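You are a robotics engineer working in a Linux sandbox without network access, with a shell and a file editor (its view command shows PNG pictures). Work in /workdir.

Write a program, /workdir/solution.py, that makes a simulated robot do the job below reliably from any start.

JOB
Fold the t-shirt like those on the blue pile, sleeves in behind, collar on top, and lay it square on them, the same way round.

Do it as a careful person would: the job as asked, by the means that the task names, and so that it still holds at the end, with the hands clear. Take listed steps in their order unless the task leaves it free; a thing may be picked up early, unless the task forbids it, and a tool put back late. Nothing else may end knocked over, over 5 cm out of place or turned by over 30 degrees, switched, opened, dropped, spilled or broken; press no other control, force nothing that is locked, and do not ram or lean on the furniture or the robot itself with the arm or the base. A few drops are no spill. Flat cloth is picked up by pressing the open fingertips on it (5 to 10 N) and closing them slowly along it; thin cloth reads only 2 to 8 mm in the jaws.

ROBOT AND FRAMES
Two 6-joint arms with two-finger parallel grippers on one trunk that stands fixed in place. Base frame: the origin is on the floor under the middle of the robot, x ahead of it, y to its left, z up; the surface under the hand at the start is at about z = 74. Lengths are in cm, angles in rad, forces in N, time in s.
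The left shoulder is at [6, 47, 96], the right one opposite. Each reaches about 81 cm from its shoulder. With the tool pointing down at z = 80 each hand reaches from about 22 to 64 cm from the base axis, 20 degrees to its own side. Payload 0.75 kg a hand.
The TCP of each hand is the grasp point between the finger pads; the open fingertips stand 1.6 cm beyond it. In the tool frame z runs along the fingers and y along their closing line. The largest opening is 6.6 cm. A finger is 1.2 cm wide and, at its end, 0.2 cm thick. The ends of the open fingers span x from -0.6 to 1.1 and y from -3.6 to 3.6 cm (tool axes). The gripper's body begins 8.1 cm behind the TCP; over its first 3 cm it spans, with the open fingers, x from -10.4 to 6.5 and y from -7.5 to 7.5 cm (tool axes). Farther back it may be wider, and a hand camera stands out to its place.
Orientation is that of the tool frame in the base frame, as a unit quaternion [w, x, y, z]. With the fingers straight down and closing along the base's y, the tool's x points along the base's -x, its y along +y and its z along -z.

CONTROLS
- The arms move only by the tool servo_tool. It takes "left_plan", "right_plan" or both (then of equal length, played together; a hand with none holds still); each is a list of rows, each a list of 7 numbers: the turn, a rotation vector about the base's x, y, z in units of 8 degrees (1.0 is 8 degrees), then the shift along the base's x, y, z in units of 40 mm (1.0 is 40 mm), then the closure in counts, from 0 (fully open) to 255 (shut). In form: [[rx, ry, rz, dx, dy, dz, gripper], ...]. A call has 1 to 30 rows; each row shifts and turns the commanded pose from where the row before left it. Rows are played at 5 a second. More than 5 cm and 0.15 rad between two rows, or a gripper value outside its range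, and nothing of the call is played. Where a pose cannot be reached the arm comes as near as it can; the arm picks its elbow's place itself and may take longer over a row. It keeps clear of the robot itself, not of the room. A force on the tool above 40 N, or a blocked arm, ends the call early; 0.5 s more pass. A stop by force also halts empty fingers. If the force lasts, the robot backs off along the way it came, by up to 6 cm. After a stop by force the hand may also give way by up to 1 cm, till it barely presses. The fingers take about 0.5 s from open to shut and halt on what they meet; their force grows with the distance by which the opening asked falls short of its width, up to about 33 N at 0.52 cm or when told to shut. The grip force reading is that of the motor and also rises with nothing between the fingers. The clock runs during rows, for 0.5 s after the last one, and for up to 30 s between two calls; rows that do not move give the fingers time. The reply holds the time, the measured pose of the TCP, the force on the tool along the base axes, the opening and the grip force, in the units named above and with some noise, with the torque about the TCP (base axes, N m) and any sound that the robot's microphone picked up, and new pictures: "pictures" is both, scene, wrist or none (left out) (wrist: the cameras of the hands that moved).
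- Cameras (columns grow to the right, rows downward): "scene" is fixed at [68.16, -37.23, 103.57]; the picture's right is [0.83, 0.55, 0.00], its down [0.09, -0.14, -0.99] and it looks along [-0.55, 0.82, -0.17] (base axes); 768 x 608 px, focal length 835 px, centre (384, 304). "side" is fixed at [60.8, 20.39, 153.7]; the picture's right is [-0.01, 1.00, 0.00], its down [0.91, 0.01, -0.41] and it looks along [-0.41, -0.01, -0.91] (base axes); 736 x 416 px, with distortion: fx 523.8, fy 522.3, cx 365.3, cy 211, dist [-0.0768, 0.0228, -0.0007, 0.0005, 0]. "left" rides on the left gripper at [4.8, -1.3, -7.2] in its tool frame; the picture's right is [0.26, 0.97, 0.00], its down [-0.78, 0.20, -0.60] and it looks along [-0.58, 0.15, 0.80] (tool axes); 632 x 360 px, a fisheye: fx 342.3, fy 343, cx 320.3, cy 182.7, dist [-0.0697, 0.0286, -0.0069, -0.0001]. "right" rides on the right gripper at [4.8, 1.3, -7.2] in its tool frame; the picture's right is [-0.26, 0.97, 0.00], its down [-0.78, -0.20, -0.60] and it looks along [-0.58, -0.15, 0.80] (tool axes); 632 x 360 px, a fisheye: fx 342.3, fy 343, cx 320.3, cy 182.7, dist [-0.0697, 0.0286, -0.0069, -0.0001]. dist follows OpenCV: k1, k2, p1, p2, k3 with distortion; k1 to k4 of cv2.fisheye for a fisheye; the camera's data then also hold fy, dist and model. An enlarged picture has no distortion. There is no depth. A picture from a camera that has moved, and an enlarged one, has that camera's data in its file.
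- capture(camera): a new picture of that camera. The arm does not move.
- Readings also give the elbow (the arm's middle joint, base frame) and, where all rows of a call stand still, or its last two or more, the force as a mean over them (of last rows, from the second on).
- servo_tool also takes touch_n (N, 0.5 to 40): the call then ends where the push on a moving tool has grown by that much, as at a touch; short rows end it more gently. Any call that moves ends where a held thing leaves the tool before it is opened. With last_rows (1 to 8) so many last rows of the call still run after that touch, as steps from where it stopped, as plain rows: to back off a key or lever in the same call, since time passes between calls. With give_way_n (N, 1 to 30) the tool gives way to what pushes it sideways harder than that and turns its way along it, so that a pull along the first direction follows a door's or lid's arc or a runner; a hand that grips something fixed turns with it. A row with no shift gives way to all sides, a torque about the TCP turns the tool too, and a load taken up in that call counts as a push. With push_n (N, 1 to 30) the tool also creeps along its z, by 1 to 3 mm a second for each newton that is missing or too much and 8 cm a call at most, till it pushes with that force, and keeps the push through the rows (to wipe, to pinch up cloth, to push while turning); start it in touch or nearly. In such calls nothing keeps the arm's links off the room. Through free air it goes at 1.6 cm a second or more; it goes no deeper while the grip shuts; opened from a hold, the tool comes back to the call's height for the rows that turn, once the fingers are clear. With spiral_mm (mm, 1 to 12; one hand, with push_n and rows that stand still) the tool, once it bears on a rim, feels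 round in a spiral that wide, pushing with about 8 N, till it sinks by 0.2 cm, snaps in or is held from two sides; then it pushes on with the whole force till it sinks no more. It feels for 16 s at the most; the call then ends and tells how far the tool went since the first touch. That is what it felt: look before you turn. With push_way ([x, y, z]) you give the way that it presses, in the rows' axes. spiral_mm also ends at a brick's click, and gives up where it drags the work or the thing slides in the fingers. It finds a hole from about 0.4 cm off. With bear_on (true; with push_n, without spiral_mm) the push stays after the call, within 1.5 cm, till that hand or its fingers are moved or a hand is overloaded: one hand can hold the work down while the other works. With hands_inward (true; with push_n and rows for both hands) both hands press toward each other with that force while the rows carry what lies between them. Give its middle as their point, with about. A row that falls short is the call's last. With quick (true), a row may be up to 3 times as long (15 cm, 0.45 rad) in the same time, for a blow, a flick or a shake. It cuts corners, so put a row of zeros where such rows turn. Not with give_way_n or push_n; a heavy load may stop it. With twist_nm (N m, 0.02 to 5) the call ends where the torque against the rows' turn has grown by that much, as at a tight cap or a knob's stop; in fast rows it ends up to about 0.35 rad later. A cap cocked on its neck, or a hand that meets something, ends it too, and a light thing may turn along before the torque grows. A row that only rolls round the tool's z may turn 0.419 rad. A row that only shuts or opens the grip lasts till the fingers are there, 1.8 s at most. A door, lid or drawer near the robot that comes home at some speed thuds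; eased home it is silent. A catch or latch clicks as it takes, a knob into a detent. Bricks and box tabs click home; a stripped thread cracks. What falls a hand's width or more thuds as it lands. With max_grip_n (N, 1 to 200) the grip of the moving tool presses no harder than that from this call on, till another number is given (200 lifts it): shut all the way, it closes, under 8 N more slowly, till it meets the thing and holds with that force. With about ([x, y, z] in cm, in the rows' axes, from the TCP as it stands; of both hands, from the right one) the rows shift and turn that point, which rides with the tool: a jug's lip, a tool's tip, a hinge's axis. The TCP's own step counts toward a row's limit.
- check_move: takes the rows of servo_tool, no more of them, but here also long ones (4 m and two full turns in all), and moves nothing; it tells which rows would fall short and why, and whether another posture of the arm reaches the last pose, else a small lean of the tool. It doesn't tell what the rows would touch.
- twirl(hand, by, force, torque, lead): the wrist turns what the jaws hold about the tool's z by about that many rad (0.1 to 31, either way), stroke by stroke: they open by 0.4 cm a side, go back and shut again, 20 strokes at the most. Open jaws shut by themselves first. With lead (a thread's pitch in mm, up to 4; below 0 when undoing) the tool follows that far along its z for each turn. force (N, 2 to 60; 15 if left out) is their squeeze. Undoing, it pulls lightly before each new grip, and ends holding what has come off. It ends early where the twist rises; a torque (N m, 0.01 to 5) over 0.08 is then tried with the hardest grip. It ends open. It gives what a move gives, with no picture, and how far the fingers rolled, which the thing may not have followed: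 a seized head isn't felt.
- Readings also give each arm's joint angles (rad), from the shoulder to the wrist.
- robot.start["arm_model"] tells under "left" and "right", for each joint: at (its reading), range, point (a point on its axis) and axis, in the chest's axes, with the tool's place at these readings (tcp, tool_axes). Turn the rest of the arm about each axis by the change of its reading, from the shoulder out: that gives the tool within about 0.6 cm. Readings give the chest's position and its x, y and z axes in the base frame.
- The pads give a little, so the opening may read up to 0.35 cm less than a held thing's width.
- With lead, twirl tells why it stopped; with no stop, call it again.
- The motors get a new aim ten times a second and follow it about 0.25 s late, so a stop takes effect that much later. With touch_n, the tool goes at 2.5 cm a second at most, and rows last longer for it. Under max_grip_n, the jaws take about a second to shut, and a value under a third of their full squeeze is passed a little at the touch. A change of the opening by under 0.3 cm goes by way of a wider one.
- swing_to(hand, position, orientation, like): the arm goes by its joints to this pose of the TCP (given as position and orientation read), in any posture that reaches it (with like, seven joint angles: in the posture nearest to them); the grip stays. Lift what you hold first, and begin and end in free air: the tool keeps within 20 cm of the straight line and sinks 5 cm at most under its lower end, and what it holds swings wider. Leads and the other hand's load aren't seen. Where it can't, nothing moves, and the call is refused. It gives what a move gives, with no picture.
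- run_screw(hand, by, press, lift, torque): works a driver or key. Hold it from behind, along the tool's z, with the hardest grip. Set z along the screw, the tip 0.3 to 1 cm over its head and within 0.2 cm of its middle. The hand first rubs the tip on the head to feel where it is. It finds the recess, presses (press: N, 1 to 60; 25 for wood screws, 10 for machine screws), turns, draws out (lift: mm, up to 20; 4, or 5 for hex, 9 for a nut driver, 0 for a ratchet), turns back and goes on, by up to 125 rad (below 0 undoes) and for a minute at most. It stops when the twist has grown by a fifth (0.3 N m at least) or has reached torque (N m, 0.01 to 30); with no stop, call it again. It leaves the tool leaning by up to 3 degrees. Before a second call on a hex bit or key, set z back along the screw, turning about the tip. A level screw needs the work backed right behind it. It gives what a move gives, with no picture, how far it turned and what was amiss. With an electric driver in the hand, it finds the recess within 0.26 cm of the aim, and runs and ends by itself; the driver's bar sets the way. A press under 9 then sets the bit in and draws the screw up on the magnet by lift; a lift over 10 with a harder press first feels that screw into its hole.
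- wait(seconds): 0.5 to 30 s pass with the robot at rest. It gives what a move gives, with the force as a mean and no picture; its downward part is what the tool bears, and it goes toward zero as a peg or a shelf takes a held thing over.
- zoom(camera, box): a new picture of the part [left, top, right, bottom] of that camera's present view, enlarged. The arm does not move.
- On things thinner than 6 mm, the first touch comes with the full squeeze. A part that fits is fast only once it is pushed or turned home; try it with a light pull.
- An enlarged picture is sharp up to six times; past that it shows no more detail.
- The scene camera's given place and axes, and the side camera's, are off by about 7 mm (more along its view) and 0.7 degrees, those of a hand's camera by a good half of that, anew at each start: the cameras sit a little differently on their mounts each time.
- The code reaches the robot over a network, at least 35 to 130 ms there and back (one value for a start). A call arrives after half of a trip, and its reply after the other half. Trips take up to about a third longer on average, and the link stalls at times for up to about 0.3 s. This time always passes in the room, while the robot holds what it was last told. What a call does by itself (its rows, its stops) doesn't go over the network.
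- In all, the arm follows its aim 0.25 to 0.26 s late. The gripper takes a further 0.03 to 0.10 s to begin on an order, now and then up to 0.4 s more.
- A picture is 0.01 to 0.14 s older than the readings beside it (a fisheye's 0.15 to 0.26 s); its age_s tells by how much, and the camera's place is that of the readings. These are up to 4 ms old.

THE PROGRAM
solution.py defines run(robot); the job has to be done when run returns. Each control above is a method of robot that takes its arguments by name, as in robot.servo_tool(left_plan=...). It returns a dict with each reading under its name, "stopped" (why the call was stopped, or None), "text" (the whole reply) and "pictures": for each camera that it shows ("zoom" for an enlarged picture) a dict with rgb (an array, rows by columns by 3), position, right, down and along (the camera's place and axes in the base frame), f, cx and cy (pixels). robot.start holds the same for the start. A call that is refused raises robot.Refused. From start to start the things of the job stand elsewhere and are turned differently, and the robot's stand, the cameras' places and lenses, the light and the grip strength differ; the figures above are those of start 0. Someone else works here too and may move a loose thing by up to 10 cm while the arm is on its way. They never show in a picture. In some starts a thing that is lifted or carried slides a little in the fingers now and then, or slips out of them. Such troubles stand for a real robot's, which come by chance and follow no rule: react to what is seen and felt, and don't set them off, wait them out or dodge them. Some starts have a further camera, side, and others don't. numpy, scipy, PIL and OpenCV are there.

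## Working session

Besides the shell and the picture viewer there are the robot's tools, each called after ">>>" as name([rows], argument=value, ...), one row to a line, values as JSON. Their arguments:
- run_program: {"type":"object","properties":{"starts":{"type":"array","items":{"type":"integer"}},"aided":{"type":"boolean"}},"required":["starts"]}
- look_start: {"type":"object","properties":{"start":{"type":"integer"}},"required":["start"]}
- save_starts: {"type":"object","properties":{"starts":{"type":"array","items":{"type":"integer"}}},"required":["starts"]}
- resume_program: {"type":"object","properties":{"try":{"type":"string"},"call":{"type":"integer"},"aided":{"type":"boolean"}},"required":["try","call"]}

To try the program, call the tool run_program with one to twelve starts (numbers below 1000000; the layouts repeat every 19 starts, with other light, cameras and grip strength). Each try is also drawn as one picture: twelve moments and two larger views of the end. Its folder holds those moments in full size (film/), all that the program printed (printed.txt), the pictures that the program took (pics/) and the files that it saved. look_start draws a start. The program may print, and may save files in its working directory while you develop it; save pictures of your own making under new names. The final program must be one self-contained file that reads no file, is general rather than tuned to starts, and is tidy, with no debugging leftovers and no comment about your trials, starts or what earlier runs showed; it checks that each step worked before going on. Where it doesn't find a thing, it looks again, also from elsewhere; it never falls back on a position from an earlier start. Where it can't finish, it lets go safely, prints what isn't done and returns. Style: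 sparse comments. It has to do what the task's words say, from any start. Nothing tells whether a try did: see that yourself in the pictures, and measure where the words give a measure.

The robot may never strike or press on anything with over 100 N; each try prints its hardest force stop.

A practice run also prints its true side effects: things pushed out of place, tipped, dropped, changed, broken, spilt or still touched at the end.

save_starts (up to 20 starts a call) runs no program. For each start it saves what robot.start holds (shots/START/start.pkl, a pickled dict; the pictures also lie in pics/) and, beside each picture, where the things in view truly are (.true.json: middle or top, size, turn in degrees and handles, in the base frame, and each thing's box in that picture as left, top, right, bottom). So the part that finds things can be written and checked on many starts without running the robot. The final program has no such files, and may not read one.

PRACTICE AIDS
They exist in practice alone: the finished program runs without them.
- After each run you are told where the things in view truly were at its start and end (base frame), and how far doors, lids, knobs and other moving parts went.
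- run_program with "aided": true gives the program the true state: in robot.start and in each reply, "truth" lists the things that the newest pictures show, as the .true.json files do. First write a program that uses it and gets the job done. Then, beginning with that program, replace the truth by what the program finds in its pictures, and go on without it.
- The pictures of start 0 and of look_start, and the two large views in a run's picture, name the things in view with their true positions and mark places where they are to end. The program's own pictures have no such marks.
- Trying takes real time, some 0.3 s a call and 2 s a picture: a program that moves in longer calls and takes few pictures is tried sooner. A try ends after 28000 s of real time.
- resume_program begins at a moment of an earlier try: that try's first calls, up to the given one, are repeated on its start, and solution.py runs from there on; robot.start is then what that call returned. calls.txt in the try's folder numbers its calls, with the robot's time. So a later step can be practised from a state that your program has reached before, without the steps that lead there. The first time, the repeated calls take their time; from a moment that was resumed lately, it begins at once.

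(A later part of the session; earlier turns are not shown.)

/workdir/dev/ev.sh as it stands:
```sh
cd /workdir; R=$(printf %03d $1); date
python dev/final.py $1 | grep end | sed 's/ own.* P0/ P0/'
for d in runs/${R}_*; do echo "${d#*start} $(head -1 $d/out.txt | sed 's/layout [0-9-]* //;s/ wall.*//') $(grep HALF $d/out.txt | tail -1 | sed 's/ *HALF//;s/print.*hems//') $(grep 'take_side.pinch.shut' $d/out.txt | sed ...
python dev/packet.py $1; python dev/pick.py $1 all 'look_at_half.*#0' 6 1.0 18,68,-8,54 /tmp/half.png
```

```bash
cd /workdir && for R in 013 014 015 016 017 018 019 020 021; do for d in runs/${R}_*; do [ -f $d/out.txt ] && echo "$R ${d#*start} L$((${d#*start}%19)) $(head -1 $d/out.txt | sed 's/layout [0-9-]* //;s/ wall.*//' | cut -c1-50) $(grep HALF $d/out.txt | tail -1 | sed 's/ *HALF//;s/print.*hems//')"; done; done | tr -s ' '; cat dev/final.py; cat dev/rec.py
```

```text
013 39 L1 {'As': ['s3 dr7', 's1 dir', 's4 dir', 's3 dr3'], ' 
013 40 L2 {'As': ['s3 dr14', 's4 dr7', 's3 dr7 t0', 's3 dr7 below 12.0 skew -1.0 [19.9+22.j 16.6-23.7j]
013 42 L4 {'As': ['s3 dr14', 's4 dr7', 's3 dr7 t0', 's3 dr7 below 13.3 skew -3.3 [19. +18.9j 15.1-27.j ]
013 44 L6 {'As': ['s3 dir', 's3 dr7 tm', 's3 dr7 t30', 's4 d below 13.3 skew 0.3 [17.5+19.6j 17.5-22.2j]
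013 45 L7 {'As': ['s3 dir', 's3 dr7 tm', 's3 dr7 t30', 's4 d 
013 46 L8 {'As': ['s3 dr7', 's1 dir', 's4 dir', 's3 dr3'], ' below 15.1 skew 2.7 [12. +24.2j 13.1-23.2j]
013 47 L9 {'As': ['s3 dir', 's3 dr7 tm', 's3 dr7 t30', 's4 d below 13.6 skew -4.9 [18. +18.j 13.5-27.5j]
013 49 L11 {'As': ['s3 dr14', 's4 dr7', 's3 dr7 t0', 's3 dr7 below 13.4 skew -0.7 [17.2+21.1j 13.7-24.5j]
013 51 L13 {'As': ['s3 dir', 's3 dr7 tm', 's3 dr7 t30', 's4 d 
013 52 L14 {'As': ['s3 dr7', 's1 dir', 's4 dir', 's3 dr3'], ' below 14.0 skew 4.6 [14.5+23.1j 17.3-21.4j]
013 53 L15 {'As': ['s3 dr7', 's1 dir', 's4 dir', 's3 dr3'], ' below 13.4 skew -3.0 [15.1+20.3j 14.5-27.9j]
013 54 L16 {'As': ['s3 dr14', 's4 dr7', 's3 dr7 t0', 's3 dr7 below 13.7 skew 0.3 [16.4+23.2j 16.1-21.2j]
014 57 L0 {} below 13.1 skew -2.9 [16.9+21.1j 17.1-22.9j]
014 58 L1 {'curl': -15, 'drag': 14} below 13.4 skew -1.9 [17.5+17.9j 15.2-25.4j]
014 59 L2 {'curl': -25, 'drag': 14} below 12.1 skew -3.4 [18.7+17.7j 16.4-23.4j]
014 60 L3 {'curl': -15} below 14.2 skew -4.2 [15.4+22.j 14.4-23.4j]
014 62 L5 {'curl': -15, 'brush': 0} 
014 64 L7 {'curl': -15, 'f_in': 1.6} below 12.3 skew -4.9 [15.+20.7j 18.-20.3j]
014 67 L10 {'stretch2': 3} 
014 69 L12 {'curl': -25} below 13.5 skew -1.9 [15.7+21.j 15.8-21.2j]
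014 70 L13 {'drag': 14} below 12.4 skew -1.1 [18.5+23.j 17.1-20.5j]
014 71 L14 {'f_in': 1.6, 'brush': 0} below 13.5 skew -0.1 [15.1+22.j 16.5-22.6j]
014 74 L17 {'curl': -15, 'stretch2': 3} below 11.9 skew -2.4 [19.1+22.2j 18.5-23.1j]
014 75 L18 {'brush': 0} below 12.7 skew 1.9 [18.5+23.3j 15.1-17.2j]
015 76 L0 {} below 14.0 skew -2.1 [16.3+22.2j 15.9-21.7j]
015 78 L2 {'curl': -25} below 13.0 skew -4.3 [17.1+20.7j 16.3-23.4j]
015 80 L4 {'curl': -25} below 12.9 skew -3.3 [11.1+24.j 17.2-19.9j]
015 81 L5 {} below 13.4 skew -4.1 [17.6+20.9j 16. -22.2j]
015 82 L6 {} below 13.9 skew 5.1 [ 9.1+14.7j 16.3-19.1j]
015 84 L8 {} below 12.2 skew 2.2 [11.9+15.1j 12.5-16.3j]
015 85 L9 {'curl': -25} below 14.5 skew -2.3 [12.7+23.9j 15.3-21.8j]
015 86 L10 {} below 13.8 skew 3.6 [10.6+10.5j 17.2-17.9j]
015 87 L11 {} below 13.6 skew -2.4 [17.5+20.2j 14.2-23.6j]
015 88 L12 {'fail': 1} below 14.3 skew 0.7 [11.8+19.2j 13.8-19.j ]
015 91 L15 {'curl': -25} below 14.2 skew -1.1 [14.1+23.j 15.4-20.9j]
015 92 L16 {} below 14.6 skew 3.3 [14.1+22.9j 15.3-20.4j]
016 100 L5 {'d_l': 9, 'd_h': -5, 'r_l': -4, 'r_h': -5} below 13.2 skew -2.2 [13.4+19.8j 15.5-25.6j]
016 102 L7 {'d_l': 9, 'd_h': -5, 'r_l': -4, 'r_h': -5, 'curl' below 12.8 skew -0.2 [15.4+20.j 16.1-20.1j]
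016 104 L9 {'pat_in': 3, 'pat_z': 0} below 13.9 skew 0.5 [14.2+24.1j 16.7-21.7j]
016 108 L13 {'d_l': 13, 'd_h': -7, 'r_l': -5, 'r_h': -7, 'curl below 14.2 skew -2.5 [16.4+21.1j 15.7-23.3j]
016 109 L14 {'curl': -8, 'pat_in': 6} below 12.6 skew 2.8 [15.6+24.2j 19.9-20.5j]
016 112 L17 {'d_l': 9, 'd_h': -5, 'r_l': -4, 'r_h': -5, 'curl' below 12.6 skew -2.5 [17.1+21.1j 16.9-25.2j]
016 113 L18 {'d_l': 13, 'd_h': -7, 'r_l': -5, 'r_h': -7, 'curl below 13.3 skew -1.3 [12.1+18.2j 17.8-20.6j]
016 95 L0 {} below 13.6 skew -3.6 [15.9+21.1j 14.5-26.6j]
016 96 L1 {'d_l': 13, 'd_h': -7, 'r_l': -5, 'r_h': -7, 'pat_ below 14.1 skew -5.2 [16.6+19.3j 12. -26.9j]
016 97 L2 {'curl': 0} 
016 98 L3 {'d_l': 9, 'd_h': -5, 'r_l': -4, 'r_h': -5, 'pat_i below 13.9 skew 1.4 [15.+23.5j 15.-21.5j]
016 99 L4 {'d_l': 13, 'd_h': -7, 'r_l': -5, 'r_h': -7} below 12.6 skew -0.2 [13.5+22.9j 16.9-19.3j]
017 114 L0 {'bite': 4.5} below 14.2 skew 0.4 [11.6+20.4j 14.3-24.6j]
017 115 L1 {'pat2': 1} below 13.8 skew -5.8 [17.2+18.2j 14. -27.3j]
017 116 L2 {'bite': 4.5, 'pat2': 1} below 13.9 skew -1.0 [16.2+21.4j 15.3-24.2j]
017 117 L3 {} below 14.1 skew -1.9 [16. +22.6j 15.9-20.3j]
017 119 L5 {'bite': 4.5} below 13.4 skew -3.9 [17.5+18.8j 15.2-26.4j]
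017 120 L6 {'bite': 4.5, 'pat2': 1} below 13.3 skew -2.0 [17.8+19.6j 15.8-26.8j]
017 122 L8 {} below 13.8 skew -1.5 [14.8+22.5j 15.3-20.1j]
017 123 L9 {'pat2': 1} below 13.6 skew -1.6 [15.8+22.2j 14.7-19.j ]
017 127 L13 {'bite': 4.5, 'pat2': 1} below 13.9 skew -1.6 [15.8+20.7j 15.2-25.j ]
017 129 L15 {'bite': 4.5} below 14.4 skew -2.5 [16.4+20.j 14.3-25.6j]
017 130 L16 {'pat2': 1} below 13.8 skew 0.2 [14.9+22.3j 15.3-21.4j]
017 132 L18 {} below 14.2 skew 0.3 [15.4+21.j 15.6-20.5j]
018 104 L9 {'pat2': 1} 
018 117 L3 {} 
018 129 L15 {'bite': 4.5} 
018 96 L1 {'pat2': 1} 
019 104 L9 {'pat2': 1} 
019 115 L1 {'pat2': 1} 
019 117 L3 {} 
019 120 L6 {'bite': 4.5, 'pat2': 1} 
019 124 L10 None 
019 129 L15 {'bite': 4.5} 
019 131 L17 None 
019 96 L1 {'pat2': 1} 
020 104 L9 {'pat2': 1} 
020 120 L6 {'bite': 4.5, 'pat2': 1} 
020 124 L10 None 
020 129 L15 {'bite': 4.5} 
020 131 L17 None 
020 132 L18 {} 
020 136 L3 {} 
020 142 L9 {'pat2': 1} 
021 133 L0 None below 15.0 skew 0.4 [13.3+23.5j 12.5-22.8j]
021 135 L2 None below 14.6 skew -0.8 [12.7+23.2j 13.3-19.8j]
021 137 L4 None below 15.2 skew -0.6 [10.4+12.5j 12.3-20.8j]
021 140 L7 None below 14.5 skew 0.1 [15.1+22.6j 14.3-23.8j]
021 143 L10 None below 13.2 skew -1.5 [ 8. +13.7j 14.5-23.1j]
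021 144 L11 None below 14.1 skew -1.0 [14.6+21.8j 14.3-24.5j]
021 145 L12 None below 14.2 skew -1.1 [14.2+24.7j 15.1-22.8j]
021 146 L13 None below 15.4 skew -0.7 [13.9+22.1j 12.8-24.3j]
021 147 L14 None below 14.7 skew -0.6 [13.3+23.3j 11.7-18.9j]
021 150 L17 None below 13.1 skew -2.5 [11.+19.4j 15.-21.3j]
021 155 L3 None below 14.9 skew -3.0 [13.9+22.4j 12.3-22.3j]
021 161 L9 None below 14.7 skew -0.5 [11.9+23.2j 14.4-21.9j]
import sys,glob,re,ast,numpy as np
def parse(l): return {k:ast.literal_eval(v) for k,v in re.findall(r'(\w+)=(\S+)',l)}
def c(p): return complex(p[0],p[1])
def f(z): return '(%.1f,%.1f)'%(z.real,z.imag)
for run in sys.argv[1:]:
  for d in sorted(glob.glob('runs/%03d_*'%int(run)),key=lambda d:int(d.split('start')[1].split('_')[0])):
    L=open(d+'/out.txt').read().split('\n'); S={}; first={}; laid=None; flag=0
    for l in L:
        if re.match(r'    (T|P0|P1) ',l): k=l.split()[0]; S[k]=parse(l); first.setdefault(k,S[k])
        if 'fold_sides.rise' in l: flag=1
        if flag==1 and l.startswith('MAP'): laid=dict(S); flag=2
    if not laid: continue
    for name,s in(('laid',laid),(' end',S)):
        P=s['P1']; up=np.exp(1j*np.radians(P['yaw']+90)); o=lambda p:(c(p)-c(P['centre']))/up; T=s['T']
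        cs=sorted(map(o,T['corners']),key=lambda z:np.angle(z)%6.283)
        print(d.split('start')[1].rjust(4),name,*map(f,cs),'neck',f(o(T['neck'])),'z%.1f'%(T['neck'][2]-77.9),'top %.1f'%(T['top_z']-77.9),'own',*[f(o(p)) for p in T['own_corners']],
          *(['P%d %.1f/%d'%(i,abs(c(s['P%d'%i]['centre'])-c(first['P%d'%i]['centre'])),s['P%d'%i]['yaw']-first['P%d'%i]['yaw']) for i in(0,1)] if name==' end' else []))


import pickle, time, sys, traceback
NECKS=np.array([42.9-10.5j,51.8-16.8j,48.6-15.9j,54.6-17.9j,40.9-12.8j,43.3-18.3j,49.1-20j,41-17.5j,50.3-17.4j,42.7-13.8j,43.9-19.3j,42.2-16.3j,41.3-16j,46.6-16.3j,45-15.7j,50.6-16.9j,48.5-16.4j,41.5-15j,48.5-14j])
np.set_printoptions(precision=1,suppress=True,linewidth=200)
def say(*a):
    with open('out.txt','a') as f: print(*a,file=f)
def where():
    n=[f.name for f in traceback.extract_stack()]; n=n[n.index('fold')+1:] if 'fold' in n else n[n.index('put_pile_back'):] if 'put_pile_back' in n else n[-8:]
    return '.'.join(k for k in n if k not in('move','go','servo_tool','capture','where','nudge','keep','visit','<listcomp>','garment2','squared2','halved2','shoot','fold_sides2','take2','read'))
class Rec:
    def __init__(s,r):
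        s.r=r; s.start=s.last=r.start; s.Refused=r.Refused; s.n=0; s.t0=time.time(); s.seen={}; s.truth(r.start); s.k=0
    def truth(s,o):
        for t in o.get('truth') or []:
            if 'shirt' not in t['name']: continue
            key='T' if 'work' in t['name'] else 'P%d'%(t['centre'][2]>76); v={k:x for k,x in t.items() if k not in('name','box','size','foot_top_z')}
            if s.seen.get(key)!=v and s.seen.get(key+'n')!=s.last['clock']: say('   ',key,' '.join(f'{k}={x}' for k,x in v.items()).replace(', ',','))
            s.seen[key]=v; s.seen[key+'n']=s.last['clock']
    def keep(s,o,tag):
        s.truth(o)
        for c,p in (o.get('pictures') or {}).items():
            p=dict(p); p['jpg']=cv2.imencode('.jpg',p.pop('rgb')[:,:,::-1],[1,95])[1]
            with open('log.pkl','ab') as f: pickle.dump(dict(tag=tag,n=s.n,cam=c,pic=p,truth=o.get('truth'),goal={h:q.copy() for h,q in s.rig.goal.items()},errors={h:a.errors for h,a in s.rig.arm.items()},read={k:v for k,v in s.last.items() if k not in('pictures','text')}),f)
    def capture(s,camera):
        o=s.r.capture(camera=camera); s.n+=1; s.keep(o,where()); return o
    def servo_tool(s,**kw):
        o=s.last=s.r.servo_tool(**kw); s.n+=1; return o
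    def __getattr__(s,k): return getattr(s.r,k)
_move=Rig.move
def move(self,paths,**kw):
    s=self.robot; s.rig=self; ok=_move(self,paths,**kw); o=self.reply; tag=where(); quiet=('find' in tag or 'learn' in tag or 'glance' in tag)
    for h in paths:
        q=self.read(h); g=self.goal[h]
        if not quiet or not ok: say(f"{s.n} {tag} t={o['clock']:.0f}/{time.time()-s.t0:.0f} {h[0]} p={q[:3]-[0,0,74]} yaw={q[3]:.0f} ln={np.hypot(*q[4:6]):.0f} err={q[:3]-g[:3]} F={np.round(self.force(h))} op={q[6]}")
    if not ok: say('   STOP',o['stopped'],[l for l in o['text'].split('\n') if 'reach' in l or 'short' in l])
    if not quiet and V.get('pics',1):
        cams=[h for h in paths if self.read(h)[2]<82 and 'approach' not in tag and 'glide' not in tag]
        if 'carry' in tag or tag.endswith('take_shoulders'): cams+=['scene','side']
        for c in cams:
            try: s.capture(c)
            except s.Refused: pass
    return ok
Rig.move=move
_g=Eye.garment; _sq=Garment.squared
def garment2(self,*a,**k):
    s=self.rig.robot
    if getattr(s,'views',None) is not self.views:
        s.views=self.views; s.k+=1; m=Map(self.views,5.9 if a[1]>5 else a[1] if len(self.views)<4 else 1.0)
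        cv2.imwrite('map%d.jpg'%s.k,np.clip(m.rgb[::-1,::-1,::-1]*1.3,0,255).astype(np.uint8),[1,93]); say('MAP',s.k,where())
        if s.k==1: say('errors',*[a.errors[:6] for a in self.rig.arm.values()])
    g=_g(self,*a,**k); say('   seen',where(),np.round(g.emblem,1),'ang %.1f'%angle(g.up),'score %.2f'%getattr(g,'score',0)); return g
def squared2(self,*a):
    _sq(self,*a); say('   box',where(),np.round(self.origin,1),'ang %.1f  %.1f x %.1f'%(angle(self.up),self.length,self.width),'emblem',np.round(self.own(self.emblem),1)); return self
_hv=Garment.halved
def halved2(self):
    a=angle(-self.up); _hv(self); say('   HALF below %.1f skew %.1f'%(self.below,self.skew),'print %.1f axis %.1f'%(a,angle(-self.up)),'collar',np.round([self.collar(1j),self.collar(-1j)],1),'emblem',np.round(self.own(self.emblem),1),'hems',np.round([self.own(flat(p)) for p in REC[0].seen.get('T',{}).get('own_corners',[])[:2]],1)); return self
Garment.halved=halved2
_ft=Garment.flap_tip
def flap2(self,side):
    t=_ft(self,side); say('   tip',t and np.round(t,1),'extent %.1f %.1f'%(self.extent(1),self.extent(-1))); return t
Garment.flap_tip=flap2
_sh=Job.take
def take2(self,shirt,hand):
    if hand=='left' and V.pop('fail',0): raise Trouble('forced')
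    s=self.SIDE[hand]; say('   SHOULDER',hand,np.round([shirt.collar(s)]+[shirt.shoulder(s,u) for u in(9.5,11.8,13.5)],1)); return _sh(self,shirt,hand)
Job.take=take2
REC=[]
Eye.garment=garment2; Garment.squared=squared2
_ti=Trouble.__init__
def _t(self,*a):
    _ti(self,*a); w=where()
    if 'drag.leaning' not in w and ('level' not in w or w.endswith('level._t')): say('   TROUBLE',w,a)
Trouble.__init__=_t
def endview(job):
    p,rig=job.pile,job.rig; q=None
    for lean in(26,23,20,17,14):
        c=pose(p.at(-31+1j),2,angle(p.up)-10,lean*p.up,OPEN)
        if rig.arm['left'].reaches(c): q=c; break
    if q is None: return
    if rig.goal['left'][2]>85: job.hands.approach({'left':q},4)
    rig.move({'left':q},pause=1); say('TOP %.1f'%(REC[0].seen.get('T',{}).get('top_z',0)-77.9))
_pat=Job.pat
def pat2(self):
    endview(self); _pat(self); endview(self); self.hands.rise(['left'])
_run=run
def run(robot):
    t=[t for t in robot.start.get('truth') or [] if 'work' in t['name']]
    k=int(np.argmin(abs(NECKS-flat(t[0]['neck'])))) if t else -1
    V.update(VARIANTS.get(k,{})); say('layout',k,VARIANTS.get(k),'wall',time.time()%10000)
    REC[:]=[Rec(robot)]; _run(REC[0])
_gl=Hands.glide
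def glide(self,hand,path):
    rig=self.rig; o=[]; mv=Rig.move
    def move(s,paths,**kw):
        ok=mv(s,paths,**kw); o.append((where(),s.read(hand)[2],s.force(hand),ok,s.goal[hand][2])); return ok
    Rig.move=move
    try: _gl(self,hand,path)
    finally: Rig.move=mv
    pr=[k for k in o if 'feel' in k[0] and 'approach' not in k[0]]; fl=pr[-1][1]-path[0][2]; r=[abs(flat(q)-rig.arm[hand].foot) for q in path]; k=o[-1]
    say('GLIDE r%.0f-%.0f floor %.1f/%.1f(%.0fN%s)'%(min(r),r[-1],fl,pr[-1][4]+.65-path[0][2],pr[-1][2][2],'' if all(k[3] for k in pr) else '!'),'gap','%.1f'%(k[1]-path[-1][2]-fl)+'!'*(not k[3]),'F%.0f'%np.linalg.norm(k[2]))
Hands.glide=glide
_st=Pile.stroke; _fo=Pile.follow
def stroke(self,*a):
    m,u=self.middle,self.up; _st(self,*a); self.plan=(m,u,self.middle,self.up)
def follow(self):
    _fo(self)
    if getattr(self,'plan',0):
        m,u,m2,u2=self.plan; s=REC[0].seen; self.plan=0
        say('PLAN %.0f/%.0f'%(abs(m2-m),angle(u2/u)),'miss',np.round((self.middle-m2)/unit(m2-m+1e-9),1),'%.0f'%angle(self.up/u2),*(('shear %.1f/%.0f'%(abs(flat(s['P1']['centre'])-flat(s['P0']['centre'])),s['P1']['yaw']-s['P0']['yaw']),) if 'P0' in s else ()))
Pile.stroke=stroke; Pile.follow=follow
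```

```bash
cd /workdir && python dev/final.py 21 | sed 's/ own.* P0/ P0/;s/ own.*//' ; cat dev/stat.py; grep -h PLAN runs/021_*/out.txt | tr '\n' ';'
```

```text
 133 laid (14.8,12.8) (-19.0,13.9) (-20.3,-14.0) (14.8,-13.0) neck (12.0,-0.6) z0.5 top 3.5
 133  end (14.4,13.0) (-19.0,13.8) (-19.6,-14.5) (15.1,-12.9) neck (12.3,-0.4) z0.5 top 3.3 P0 0.3/4 P1 1.5/4
 135 laid (14.3,16.3) (-16.7,14.3) (-19.7,-13.7) (17.1,-9.6) neck (15.7,-1.6) z0.2 top 4.2
 135  end (14.1,16.5) (-16.8,13.9) (-19.1,-14.4) (17.5,-9.5) neck (15.8,-1.6) z0.2 top 4.1 P0 1.9/3 P1 1.8/4
 137 laid (16.0,14.2) (-18.9,13.2) (-19.5,-14.4) (15.9,-12.8) neck (14.6,0.0) z1.1 top 3.8
 137  end (15.5,14.5) (-18.9,12.3) (-19.0,-14.9) (16.7,-12.6) neck (15.3,0.3) z1.1 top 3.8 P0 0.4/2 P1 1.1/4
 140 laid (15.2,14.8) (-18.4,12.9) (-17.5,-14.7) (16.9,-14.3) neck (17.3,-0.7) z0.2 top 3.4
 140  end (15.1,14.5) (-18.4,12.4) (-17.5,-15.0) (17.3,-14.4) neck (17.3,-0.9) z0.2 top 3.4 P0 0.9/3 P1 0.7/2
 143 laid (15.0,15.2) (-16.4,13.4) (-16.5,-14.0) (15.6,-14.1) neck (17.0,-0.5) z0.2 top 6.2
 143  end (14.9,15.1) (-16.3,12.9) (-16.3,-14.6) (16.1,-14.2) neck (17.1,-0.6) z0.2 top 6.1 P0 0.3/0 P1 1.1/-1
 144 laid (13.8,15.1) (-18.1,14.0) (-19.2,-13.7) (16.3,-12.4) neck (16.4,-0.4) z0.2 top 4.3
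 144  end (13.8,15.3) (-18.0,14.0) (-19.0,-13.8) (15.9,-12.8) neck (16.4,0.0) z0.2 top 4.2 P0 1.7/0 P1 1.4/-1
 145 laid (15.4,14.5) (-17.1,15.5) (-20.9,-12.8) (14.3,-14.4) neck (16.0,-2.5) z0.2 top 3.7
 145  end (16.3,13.8) (-16.9,16.4) (-20.7,-11.6) (13.8,-13.9) neck (15.9,-1.5) z0.2 top 3.9 P0 0.5/3 P1 1.0/5
 146 laid (14.4,15.4) (-17.9,15.2) (-21.1,-14.2) (15.2,-12.7) neck (12.1,-2.3) z0.2 top 3.8
 146  end (14.1,16.2) (-18.1,14.5) (-21.1,-13.4) (15.5,-11.9) neck (13.4,-1.7) z0.2 top 3.3 P0 0.9/3 P1 1.0/6
 147 laid (16.5,13.2) (-18.0,15.0) (-20.3,-13.7) (14.9,-13.6) neck (14.6,-1.1) z0.2 top 3.5
 147  end (16.1,14.1) (-17.8,15.5) (-20.5,-12.9) (14.5,-13.7) neck (15.0,-0.0) z0.2 top 3.7 P0 1.5/4 P1 0.4/6
 150 laid (14.5,14.6) (-17.2,14.3) (-17.4,-14.5) (16.2,-13.3) neck (16.2,-0.3) z0.2 top 3.6
 150  end (14.9,14.3) (-17.7,14.6) (-17.6,-13.6) (15.7,-13.2) neck (16.2,0.3) z0.2 top 3.9 P0 0.3/3 P1 1.2/6
 155 laid (14.7,15.6) (-19.2,13.4) (-18.3,-14.6) (16.5,-13.1) neck (17.1,0.0) z0.2 top 3.8
 155  end (14.6,15.6) (-18.9,13.6) (-18.5,-14.3) (16.5,-13.2) neck (17.0,-0.0) z0.2 top 3.5 P0 0.9/0 P1 0.1/-1
 161 laid (15.7,15.1) (-17.4,14.9) (-20.2,-13.6) (14.7,-12.6) neck (16.1,-0.5) z0.2 top 3.8
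 161  end (16.0,15.3) (-16.5,17.8) (-21.2,-11.5) (13.8,-13.0) neck (16.2,-0.0) z0.2 top 3.4 P0 1.1/5 P1 1.8/5
import subprocess,sys,re,numpy as np
np.set_printoptions(precision=1,suppress=True,linewidth=200)
for R in sys.argv[1:]:
    L=[l for l in subprocess.getoutput('python dev/final.py '+R).split('\n') if ' end ' in l]
    A=np.array([[float(x) for p in re.findall(r'\(([-\d.]+),([-\d.]+)\)',l.split('own')[0]) for x in p] for l in L]); A=A[np.abs(A).max(1)<25]
    print(R,len(A),A.mean(0),'sd',A.std(0))
PLAN 14/-37 miss (-0.7-1j) 2 shear 1.0/2;PLAN 6/-15 miss (0.4+0.4j) 2 shear 1.3/1;PLAN 4/19 miss (-0.7+0.7j) -1 shear 0.7/2;PLAN 15/30 miss (1.6-0.4j) 4 shear 1.0/3;PLAN 12/-53 miss (-1.6-1.8j) 2 shear 0.9/2;PLAN 8/-19 miss (0.8+0.5j) 4 shear 1.3/2;PLAN 6/29 miss (0.1+0.8j) -1 shear 0.5/2;PLAN 12/37 miss (0.5+0.2j) 7 shear 0.9/5;PLAN 4/-0 miss (-1.9-0j) -1 shear 0.5/3;PLAN 16/-50 miss (-1.3-1.5j) 2 shear 1.1/2;PLAN 5/-12 miss (-0.2-0.2j) 4 shear 1.3/2;PLAN 5/9 miss (-1.4+0.8j) 1 shear 1.0/2;PLAN 15/47 miss (1.2+0.5j) 5 shear 0.8/4;PLAN 11/-37 miss (-1-0.6j) 2 shear 0.9/2;PLAN 13/-16 miss (-0.2+1.3j) 1 shear 1.4/2;PLAN 9/25 miss (-1.1+1.5j) 1 shear 0.6/2;PLAN 14/23 miss (0.2-0j) 7 shear 1.1/5;PLAN 4/-7 miss (-1.7-0.3j) 1 shear 0.9/3;PLAN 2/-0 miss (0.1+0.2j) 1 shear 0.7/2;PLAN 8/-7 miss (-0.6+0.5j) 1 shear 1.3/2;PLAN 12/-54 miss (-1.2-1.1j) 1 shear 1.5/1;PLAN 12/42 miss (2+0.1j) 5 shear 1.2/5;PLAN 5/11 miss (1.8+1.7j) 4 shear 0.6/4;PLAN 2/-4 miss (-1.1-0.2j) 1 shear 0.2/2;PLAN 15/-51 miss (-0.9-1.2j) 2 shear 1.0/2;PLAN 5/-15 miss (0.6+0.1j) 1 shear 1.4/1;PLAN 5/12 miss (-1+1.2j) 2 shear 1.0/2;PLAN 15/48 miss (2.5-0.2j) 2 shear 1.1/4;PLAN 4/-3 miss (-0.7-0.5j) -2 shear 0.4/2;PLAN 19/-49 miss (-1.9-2.3j) 1 shear 1.0/3;PLAN 8/-11 miss (0.5-0.7j) -2 shear 1.5/1;PLAN 5/22 miss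 (-0.3+1.3j) -1 shear 0.8/2;PLAN 20/41 miss (-0.2-0j) 4 shear 0.9/5;PLAN 18/-49 miss (-1.4-1.3j) 2 shear 1.0/2;PLAN 5/-13 miss (0.2-0.1j) 2 shear 1.3/1;PLAN 5/4 miss (-1.2+0.7j) 2 shear 1.1/1;PLAN 17/50 miss (0.7-0.3j) 5 shear 1.0/5;PLAN 18/-47 miss (-1.4-1.5j) 1 shear 1.0/2;PLAN 7/-13 miss (0.1+0.5j) 1 shear 1.3/2;PLAN 7/9 miss (-2+1j) 2 shear 0.8/2;PLAN 17/46 miss (-0.6+0j) 5 shear 0.9/5;PLAN 22/-75 miss (-1.3-1.3j) 1 shear 1.5/1;PLAN 20/74 miss (0.4+0.3j) 4 shear 0.9/5;PLAN 18/-41 miss (-0.6-0.4j) 2 shear 1.0/2;PLAN 4/-14 miss (0.8+0.1j) 2 shear 1.4/0;PLAN 5/16 miss (-0.3+1j) 1 shear 0.8/2;PLAN 18/34 miss (2+0.8j) 1 shear 0.9/3;PLAN 2/-1 miss (-0.3-0.2j) -1 shear 0.6/2;PLAN 19/-81 miss (-3.5-2j) 1 shear 1.8/-1;PLAN 4/-1 miss (-0.9-0.6j) -1 shear 1.9/0;PLAN 4/17 miss (-0.5+0.4j) -2 shear 1.3/0;PLAN 16/66 miss (-1.3-1.7j) 4 shear 1.0/3;PLAN 2/-4 miss (-0.6-0.5j) 1 shear 0.4/2;
```

View /tmp/packet.png

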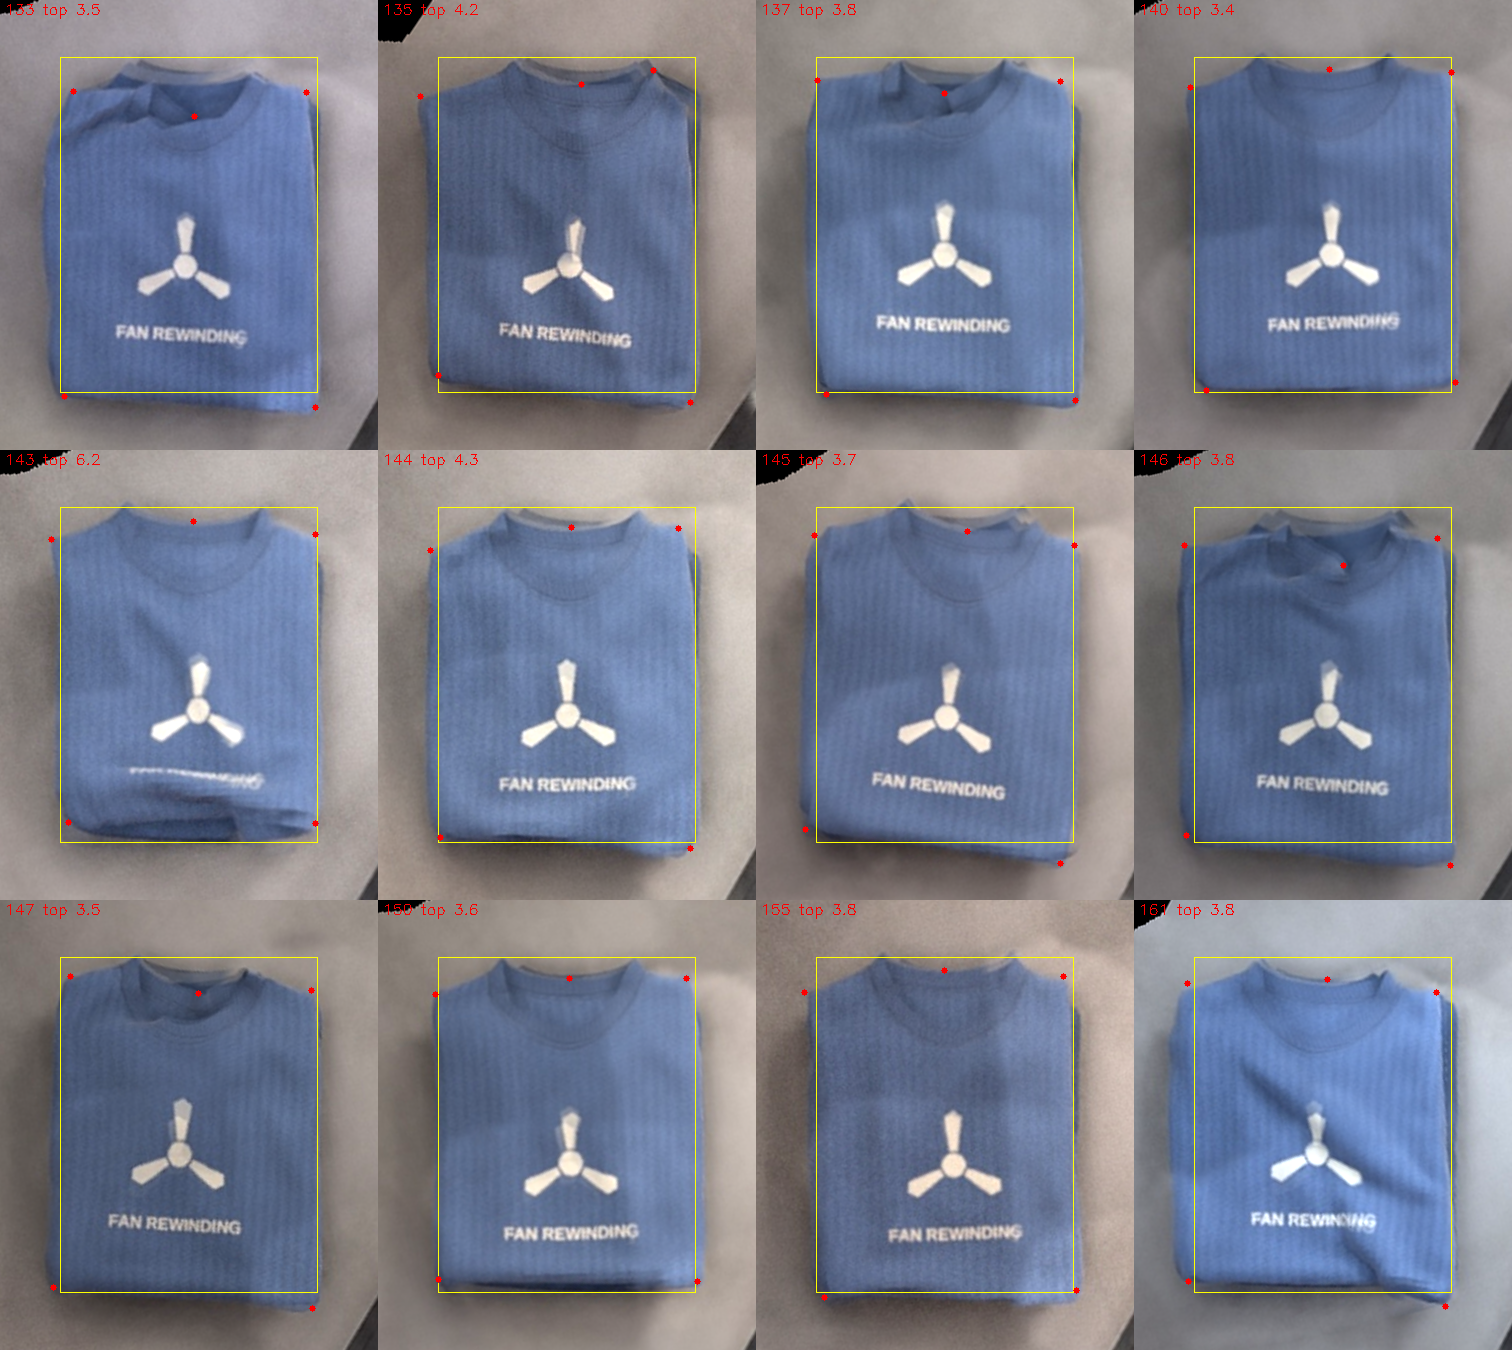

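```bash
cd /workdir && grep -h '^    P[01]\|PLAN\|GLIDE\|glide t=' runs/021_*start161/out.txt | cut -c1-220; echo; grep -h '^    P[01]\|PLAN\|GLIDE\|glide t=' runs/021_*start146/out.txt | cut -c1-220
```

```text
    P1 centre=[45.3,-43.4,76.9] yaw=-70.0 tilt=0
    P0 centre=[45.7,-44.4,74.9] yaw=-72.0 tilt=0
105 slide.stroke.stroke.glide.glide t=114/1143 r p=[ 31.7 -26.    1.7] yaw=31 ln=8 err=[-0.3 -0.5  0.7] F=[-3. -5.  4.] op=6.61
GLIDE r25-34 floor 0.7/0.3(12N) gap 1.1 F7
    P0 centre=[48.2,-28.5,74.9] yaw=-149.0 tilt=0
    P1 centre=[49.9,-28.0,76.9] yaw=-150.0 tilt=0
PLAN 19/-81 miss (-3.5-2j) 1 shear 1.8/-1
120 slide.stroke.stroke.glide.glide t=131/1166 r p=[ 53.7 -45.    0.2] yaw=-62 ln=16 err=[-0.1 -2.4  0.1] F=[ 7. -8.  4.] op=6.58
GLIDE r48-48 floor 0.3/0.2(6N) gap -0.1 F11
    P1 centre=[49.3,-25.0,76.9] yaw=-152.0 tilt=0
    P0 centre=[47.5,-25.7,74.9] yaw=-152.0 tilt=0
PLAN 4/-1 miss (-0.9-0.6j) -1 shear 1.9/0
194 put_pile_back.slide.stroke.stroke.glide.glide t=207/2030 r p=[ 31.5 -23.4   0.7] yaw=-40 ln=18 err=[-0.7  0.   0.2] F=[ 2.  4. -2.] op=6.61
GLIDE r35-35 floor 0.7/0.4(9N) gap -0.0 F5
    P0 centre=[50.2,-28.6,74.9] yaw=-136.0 tilt=0
    P1 centre=[51.4,-28.0,76.9] yaw=-136.0 tilt=0
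PLAN 4/17 miss (-0.5+0.4j) -2 shear 1.3/0
210 put_pile_back.slide.stroke.stroke.glide.glide t=229/2552 r p=[ 31.7 -33.7   0.5] yaw=115 ln=18 err=[-0.3  1.   0.9] F=[2. 8. 3.] op=6.61
GLIDE r29-29 floor 0.7/-0.5(10N) gap -0.2 F8
    P0 centre=[45.9,-44.0,74.9] yaw=-64.0 tilt=0
    P1 centre=[45.7,-43.0,76.9] yaw=-61.0 tilt=0
PLAN 16/66 miss (-1.3-1.7j) 4 shear 1.0/3
222 put_pile_back.slide.stroke.stroke.glide.glide t=247/2637 r p=[ 42.2 -30.6   1. ] yaw=114 ln=19 err=[-0.8  0.2  0.7] F=[-4. -0.  0.] op=6.61
GLIDE r39-40 floor 0.5/0.1(9N) gap 0.4 F4
    P0 centre=[46.4,-45.2,74.9] yaw=-67.0 tilt=0
    P1 centre=[46.4,-44.8,76.9] yaw=-65.0 tilt=0
PLAN 2/-4 miss (-0.6-0.5j) 1 shear 0.4/2

    P1 centre=[45.2,-43.3,76.9] yaw=-91.0 tilt=0
    P0 centre=[45.8,-44.3,74.9] yaw=-93.0 tilt=0
112 slide.stroke.stroke.glide.glide t=124/1259 r p=[ 35.5 -32.    1. ] yaw=44 ln=11 err=[-0.9 -0.5  0.4] F=[-4. -3.  2.] op=6.6
GLIDE r30-34 floor -0.2/-0.2(9N) gap 0.8 F5
    P0 centre=[50.3,-27.9,74.9] yaw=-140.0 tilt=0
    P1 centre=[51.3,-27.7,76.9] yaw=-138.0 tilt=0
PLAN 18/-49 miss (-1.4-1.3j) 2 shear 1.0/2
131 slide.stroke.stroke.glide.glide t=145/1301 r p=[ 50.8 -45.3  -0.1] yaw=-60 ln=11 err=[-0.2 -1.4 -0.1] F=[ 9. -3. -1.] op=6.6
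GLIDE r45-45 floor -0.5/-0.4(6N) gap 0.0 F10
    P0 centre=[47.4,-24.9,74.9] yaw=-149.0 tilt=0
    P1 centre=[48.5,-24.2,76.9] yaw=-148.0 tilt=0
PLAN 5/-13 miss (0.2-0.1j) 2 shear 1.3/1
207 put_pile_back.slide.stroke.stroke.glide.glide t=225/2151 r p=[ 38.  -10.8   0.3] yaw=-48 ln=18 err=[-2.3  2.   0. ] F=[-3. 12.  5.] op=6.56
GLIDE r48-48 floor -0.1/-0.1(8N) gap 0.0 F13
    P0 centre=[49.4,-27.3,74.9] yaw=-143.0 tilt=0
    P1 centre=[50.3,-26.7,76.9] yaw=-142.0 tilt=0
PLAN 5/4 miss (-1.2+0.7j) 2 shear 1.1/1
226 put_pile_back.slide.stroke.stroke.glide.glide t=248/2641 r p=[ 34.3 -28.4   0.2] yaw=94 ln=17 err=[-0.8  0.8  0.3] F=[ 3.  7. -1.] op=6.56
GLIDE r34-34 floor -0.1/-0.6(7N) gap -0.0 F8
    P0 centre=[45.5,-43.5,74.9] yaw=-90.0 tilt=0
    P1 centre=[44.9,-44.3,76.9] yaw=-85.0 tilt=0
PLAN 17/50 miss (0.7-0.3j) 5 shear 1.0/5
```

```bash
cd /workdir && ls runs/021_*start161 runs/021_*start161/pics | head -40; cat start0/pics/000_side.true.json 2>/dev/null | head -c 3000; ls shots | head; grep -h PLAN runs/020_*/out.txt | tr '\n' ';'
```

```text
runs/021_start161:
calls.txt
film
film.png
log.pkl
map1.jpg
map10.jpg
map11.jpg
map12.jpg
map2.jpg
map3.jpg
map4.jpg
map5.jpg
map6.jpg
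map7.jpg
map8.jpg
map9.jpg
out.txt
pics
printed.txt
solution.py

runs/021_start161/pics:
000_left.json
000_left.png
000_right.json
000_right.png
000_scene.json
000_scene.png
000_side.json
000_side.png
002_left.json
002_left.png
003_right.json
003_right.png
005_left.json
005_left.png
006_right.json
006_right.png
009_left.json
0
1
10
11
12
13
14
15
16
17
PLAN 19/-82 miss (-2.9-1.2j) 1 shear 2.6/-10;PLAN 3/-1 miss (0.5+0.3j) 1 shear 2.5/-10;PLAN 6/23 miss (-0.1+0.2j) -4 shear 2.1/-8;PLAN 15/62 miss (1.5+0j) -4 shear 0.4/-3;PLAN 20/-78 miss (-3.5-1.6j) -1 shear 0.9/-5;PLAN 4/1 miss (-0.3-0.6j) -2 shear 0.9/-6;PLAN 6/21 miss (-0.7+0.6j) -4 shear 0.7/-3;PLAN 15/67 miss (1.1+0.2j) -4 shear 0.4/-2;PLAN 20/-78 miss (-3.3-1.7j) -1 shear 1.0/-6;PLAN 4/1 miss (-0.5-0.6j) -2 shear 1.0/-7;PLAN 6/21 miss (-0.2+0.6j) -4 shear 0.8/-6;PLAN 14/67 miss (1.2+0.7j) -5 shear 0.4/-3;PLAN 8/-35 miss (-0.3-1.4j) 2 shear 0.7/2;PLAN 16/-22 miss (0.8+2.2j) 1 shear 1.4/0;PLAN 13/41 miss (-2.2+2.2j) 1 shear 0.4/2;PLAN 13/13 miss (-0.4+0.2j) 2 shear 1.1/2;PLAN 8/-36 miss (-0.5-1.3j) 2 shear 0.3/0;PLAN 16/-23 miss (1.9+2.1j) 2 shear 1.2/-1;PLAN 5/-0 miss (-1.3+0.9j) -2 shear 1.3/-1;PLAN 5/0 miss (2.9-1.5j) -2 shear 0.8/-1;PLAN 6/2 miss (-1+0.6j) -1 shear 1.3/-1;PLAN 14/34 miss (-1.3+2.1j) 1 shear 0.2/2;PLAN 12/22 miss 0.2j 4 shear 1.1/2;PLAN 8/-37 miss (-0.7-1j) 1 shear 0.3/1;PLAN 16/-23 miss (1.1+1.8j) 1 shear 1.3/-1;PLAN 14/34 miss (-1.7+1.9j) 1 shear 0.1/1;PLAN 12/20 miss (1.1-1j) 2 shear 1.2/1;PLAN 8/-10 miss (-0.4+0.5j) 1 shear 1.1/3;PLAN 12/-52 miss (-0.8-1.4j) 2 shear 1.5/1;PLAN 12/42 miss (2.4+0.2j) 2 shear 0.9/4;PLAN 5/15 miss (1.2+1.5j) 2 shear 0.4/4;PLAN 8/-6 miss (-0.4+0.1j) 1 shear 0.9/1;PLAN 14/-58 miss (-1.5-1.3j) 1 shear 1.7/0;PLAN 12/43 miss (2.6-0.7j) 2 shear 1.4/3;PLAN 5/15 miss (1.4+0.9j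) 2 shear 0.6/3;PLAN 9/-9 miss (-0.3+0.6j) 1 shear 1.3/1;PLAN 2/-9 miss (0.7-0.7j) -5 shear 1.5/1;PLAN 10/-41 miss (-1.3-1.3j) 2 shear 2.1/-1;PLAN 12/42 miss (2.7-0.1j) -1 shear 2.0/1;PLAN 4/18 miss (2.1+1j) -1 shear 1.2/1;PLAN 2/1 miss (-1.3+0j) -1 shear 1.2/1;PLAN 10/-11 miss (-0.5+0.5j) 1 shear 1.3/3;PLAN 14/-58 miss (-1-1.5j) 2 shear 1.5/2;PLAN 15/45 miss (1.6-0.8j) 4 shear 0.4/4;PLAN 6/17 miss (1.2+0.8j) 2 shear 1.0/3;PLAN 10/-9 miss (-0.3-0.2j) 1 shear 0.5/1;PLAN 15/-62 miss (-1.5-1.6j) 2 shear 1.4/1;PLAN 15/43 miss (0.5-0.7j) -1 shear 2.8/8;PLAN 7/23 miss (-0.5+1.4j) 1 shear 2.7/11;PLAN 21/-59 miss (-0.8-0.7j) 1 shear 2.1/1;PLAN 4/-10 miss (0.6-0.1j) 1 shear 1.4/-2;PLAN 4/16 miss (-0.2+0.6j) -4 shear 1.1/-2;PLAN 22/55 miss (1.9-0.5j) -2 shear 1.2/-1;PLAN 8/-1 miss (1-1.4j) -2 shear 0.7/-1;PLAN 11/6 miss (-0.2-0.2j) -2 shear 0.6/0;PLAN 22/-75 miss (-1.3-1.8j) 1 shear 1.5/1;PLAN 21/74 miss (1-0.1j) 2 shear 0.5/3;PLAN 9/-18 miss (0.1-0.2j) -1 shear 0.5/0;PLAN 5/-19 miss (0.2-0.8j) -2 shear 0.6/1;PLAN 9/-37 miss (-1.3-2.1j) 1 shear 1.3/0;PLAN 20/74 miss (2.2-0.1j) -5 shear 1.3/0;PLAN 4/-1 miss (-1.6-0.3j) -4 shear 0.8/-1;PLAN 4/5 miss (1-0.4j) -4 shear 1.0/-1;PLAN 4/9 miss (-0.9+0.2j) -4 shear 0.8/-1;PLAN 6/-6 miss (-1.4+0j) -5 shear 0.7/-1;PLAN 18/-60 miss (-2.9-2.1j) -2 shear 1.7/-1;PLAN 4/2 miss (0.4-0.6j) -4 shear 1.4/-1;PLAN 6/21 miss (-0.2+1j) -5 shear 0.9/0;PLAN 19/63 miss (2.2+1j) -4 shear 1.2/0;PLAN 2/4 miss (-0.8-0.2j) -2 shear 0.2/1;PLAN 17/-63 miss (-2.2-1.8j) 2 shear 1.5/2;PLAN 3/-2 miss (-0.8+0j) 1 shear 1.5/1;PLAN 16/63 miss (1.8-1.4j) 4 shear 0.9/3;PLAN 4/-4 miss (0.9-0.6j) 4 shear 0.8/4;PLAN 7/-3 miss (-0.7+0.1j) -1 shear 0.3/2;PLAN 18/-63 miss (-3.3-2.1j) 1 shear 1.3/0;PLAN 4/-1 miss (-0.8-0j) 1 shear 1.3/0;PLAN 16/63 miss (2.1-1.5j) 2 shear 0.9/3;PLAN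 5/7 miss (0.8+0.1j) 2 shear 0.8/3;PLAN 6/-11 miss (-0.5-0.2j) -1 shear 0.4/0;PLAN 17/-63 miss (-3.4-1.6j) -1 shear 1.1/0;PLAN 4/1 miss (0.3+0.2j) 1 shear 0.9/-1;PLAN 5/7 miss (-1.7+0.9j) 1 shear 0.8/0;PLAN 15/55 miss (1.2-0.1j) 1 shear 1.0/2;PLAN 7/-15 miss (2.7-0.9j) -5 shear 0.3/2;PLAN 9/-32 miss (-1.6-2j) -1 shear 1.4/1;PLAN 5/-1 miss (-0.4-1.2j) -2 shear 1.9/2;PLAN 21/56 miss (3.3-2.6j) -1 shear 0.5/4;PLAN 0/0 miss (1.2+2.2j) -4 shear 0.5/3;PLAN 7/1 miss (0.7+1.7j) 1 shear 0.7/2;PLAN 7/3 miss (0.5-0.1j) 1 shear 0.8/2;PLAN 19/-45 miss (-0.7-1j) -1 shear 1.3/0;PLAN 4/-9 miss (0.2-0.1j) 2 shear 1.0/-1;PLAN 6/2 miss (-0.7+0.9j) 1 shear 0.9/-1;PLAN 17/49 miss (2.4-0.1j) -2 shear 0.7/0;PLAN 2/2 miss (0.7+0.3j) -2 shear 0.9/-1;PLAN 19/-45 miss (-0.9-1.3j) -2 shear 0.9/-1;PLAN 4/-5 miss (-0.3-0.4j) -4 shear 1.2/-1;PLAN 5/11 miss (-0.4+1j) -1 shear 0.8/-2;PLAN 17/47 miss (2.6+0j) -2 shear 0.9/0;PLAN 3/2 miss (0.6+0.4j) -2 shear 0.9/-1;PLAN 16/-68 miss (-2.8-1.7j) 4 shear 1.0/2;PLAN 4/-7 miss (-0.5-0.7j) -1 shear 1.3/1;PLAN 4/-9 miss (-0.7-0.3j) 4 shear 1.4/1;PLAN 19/78 miss (3.2-2.7j) 1 shear 0.1/3;PLAN 6/0 miss (0.7-1.3j) 2 shear 0.5/4;PLAN 9/-3 miss (-1.2-0.2j) -2 shear 0.8/1;PLAN 20/-80 miss (-4.3-2.6j) 1 shear 1.5/0;PLAN 5/-1 miss (-1.2-0.8j) -4 shear 1.7/-2;PLAN 6/22 miss (0.2+0.1j) -4 shear 1.0/-1;PLAN 14/68 miss (1.9+0.7j) -2 shear 0.0/1;PLAN 21/-80 miss (-4.8-2.6j) -1 shear 1.1/-2;PLAN 5/1 miss (-1.3-0.9j) -4 shear 1.1/-3;PLAN 6/22 miss (0.1+0.4j) -4 shear 0.7/-2;PLAN 14/68 miss (2.3+0.5j) -4 shear 0.3/0;PLAN 4/-1 miss (-1.8+0j) -4 shear 0.3/-1;PLAN 4/2 miss (0.4-0.6j) -1 shear 0.2/-1;PLAN 4/8 miss (-0.9+0.4j) -4 shear 0.8/-1;
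```

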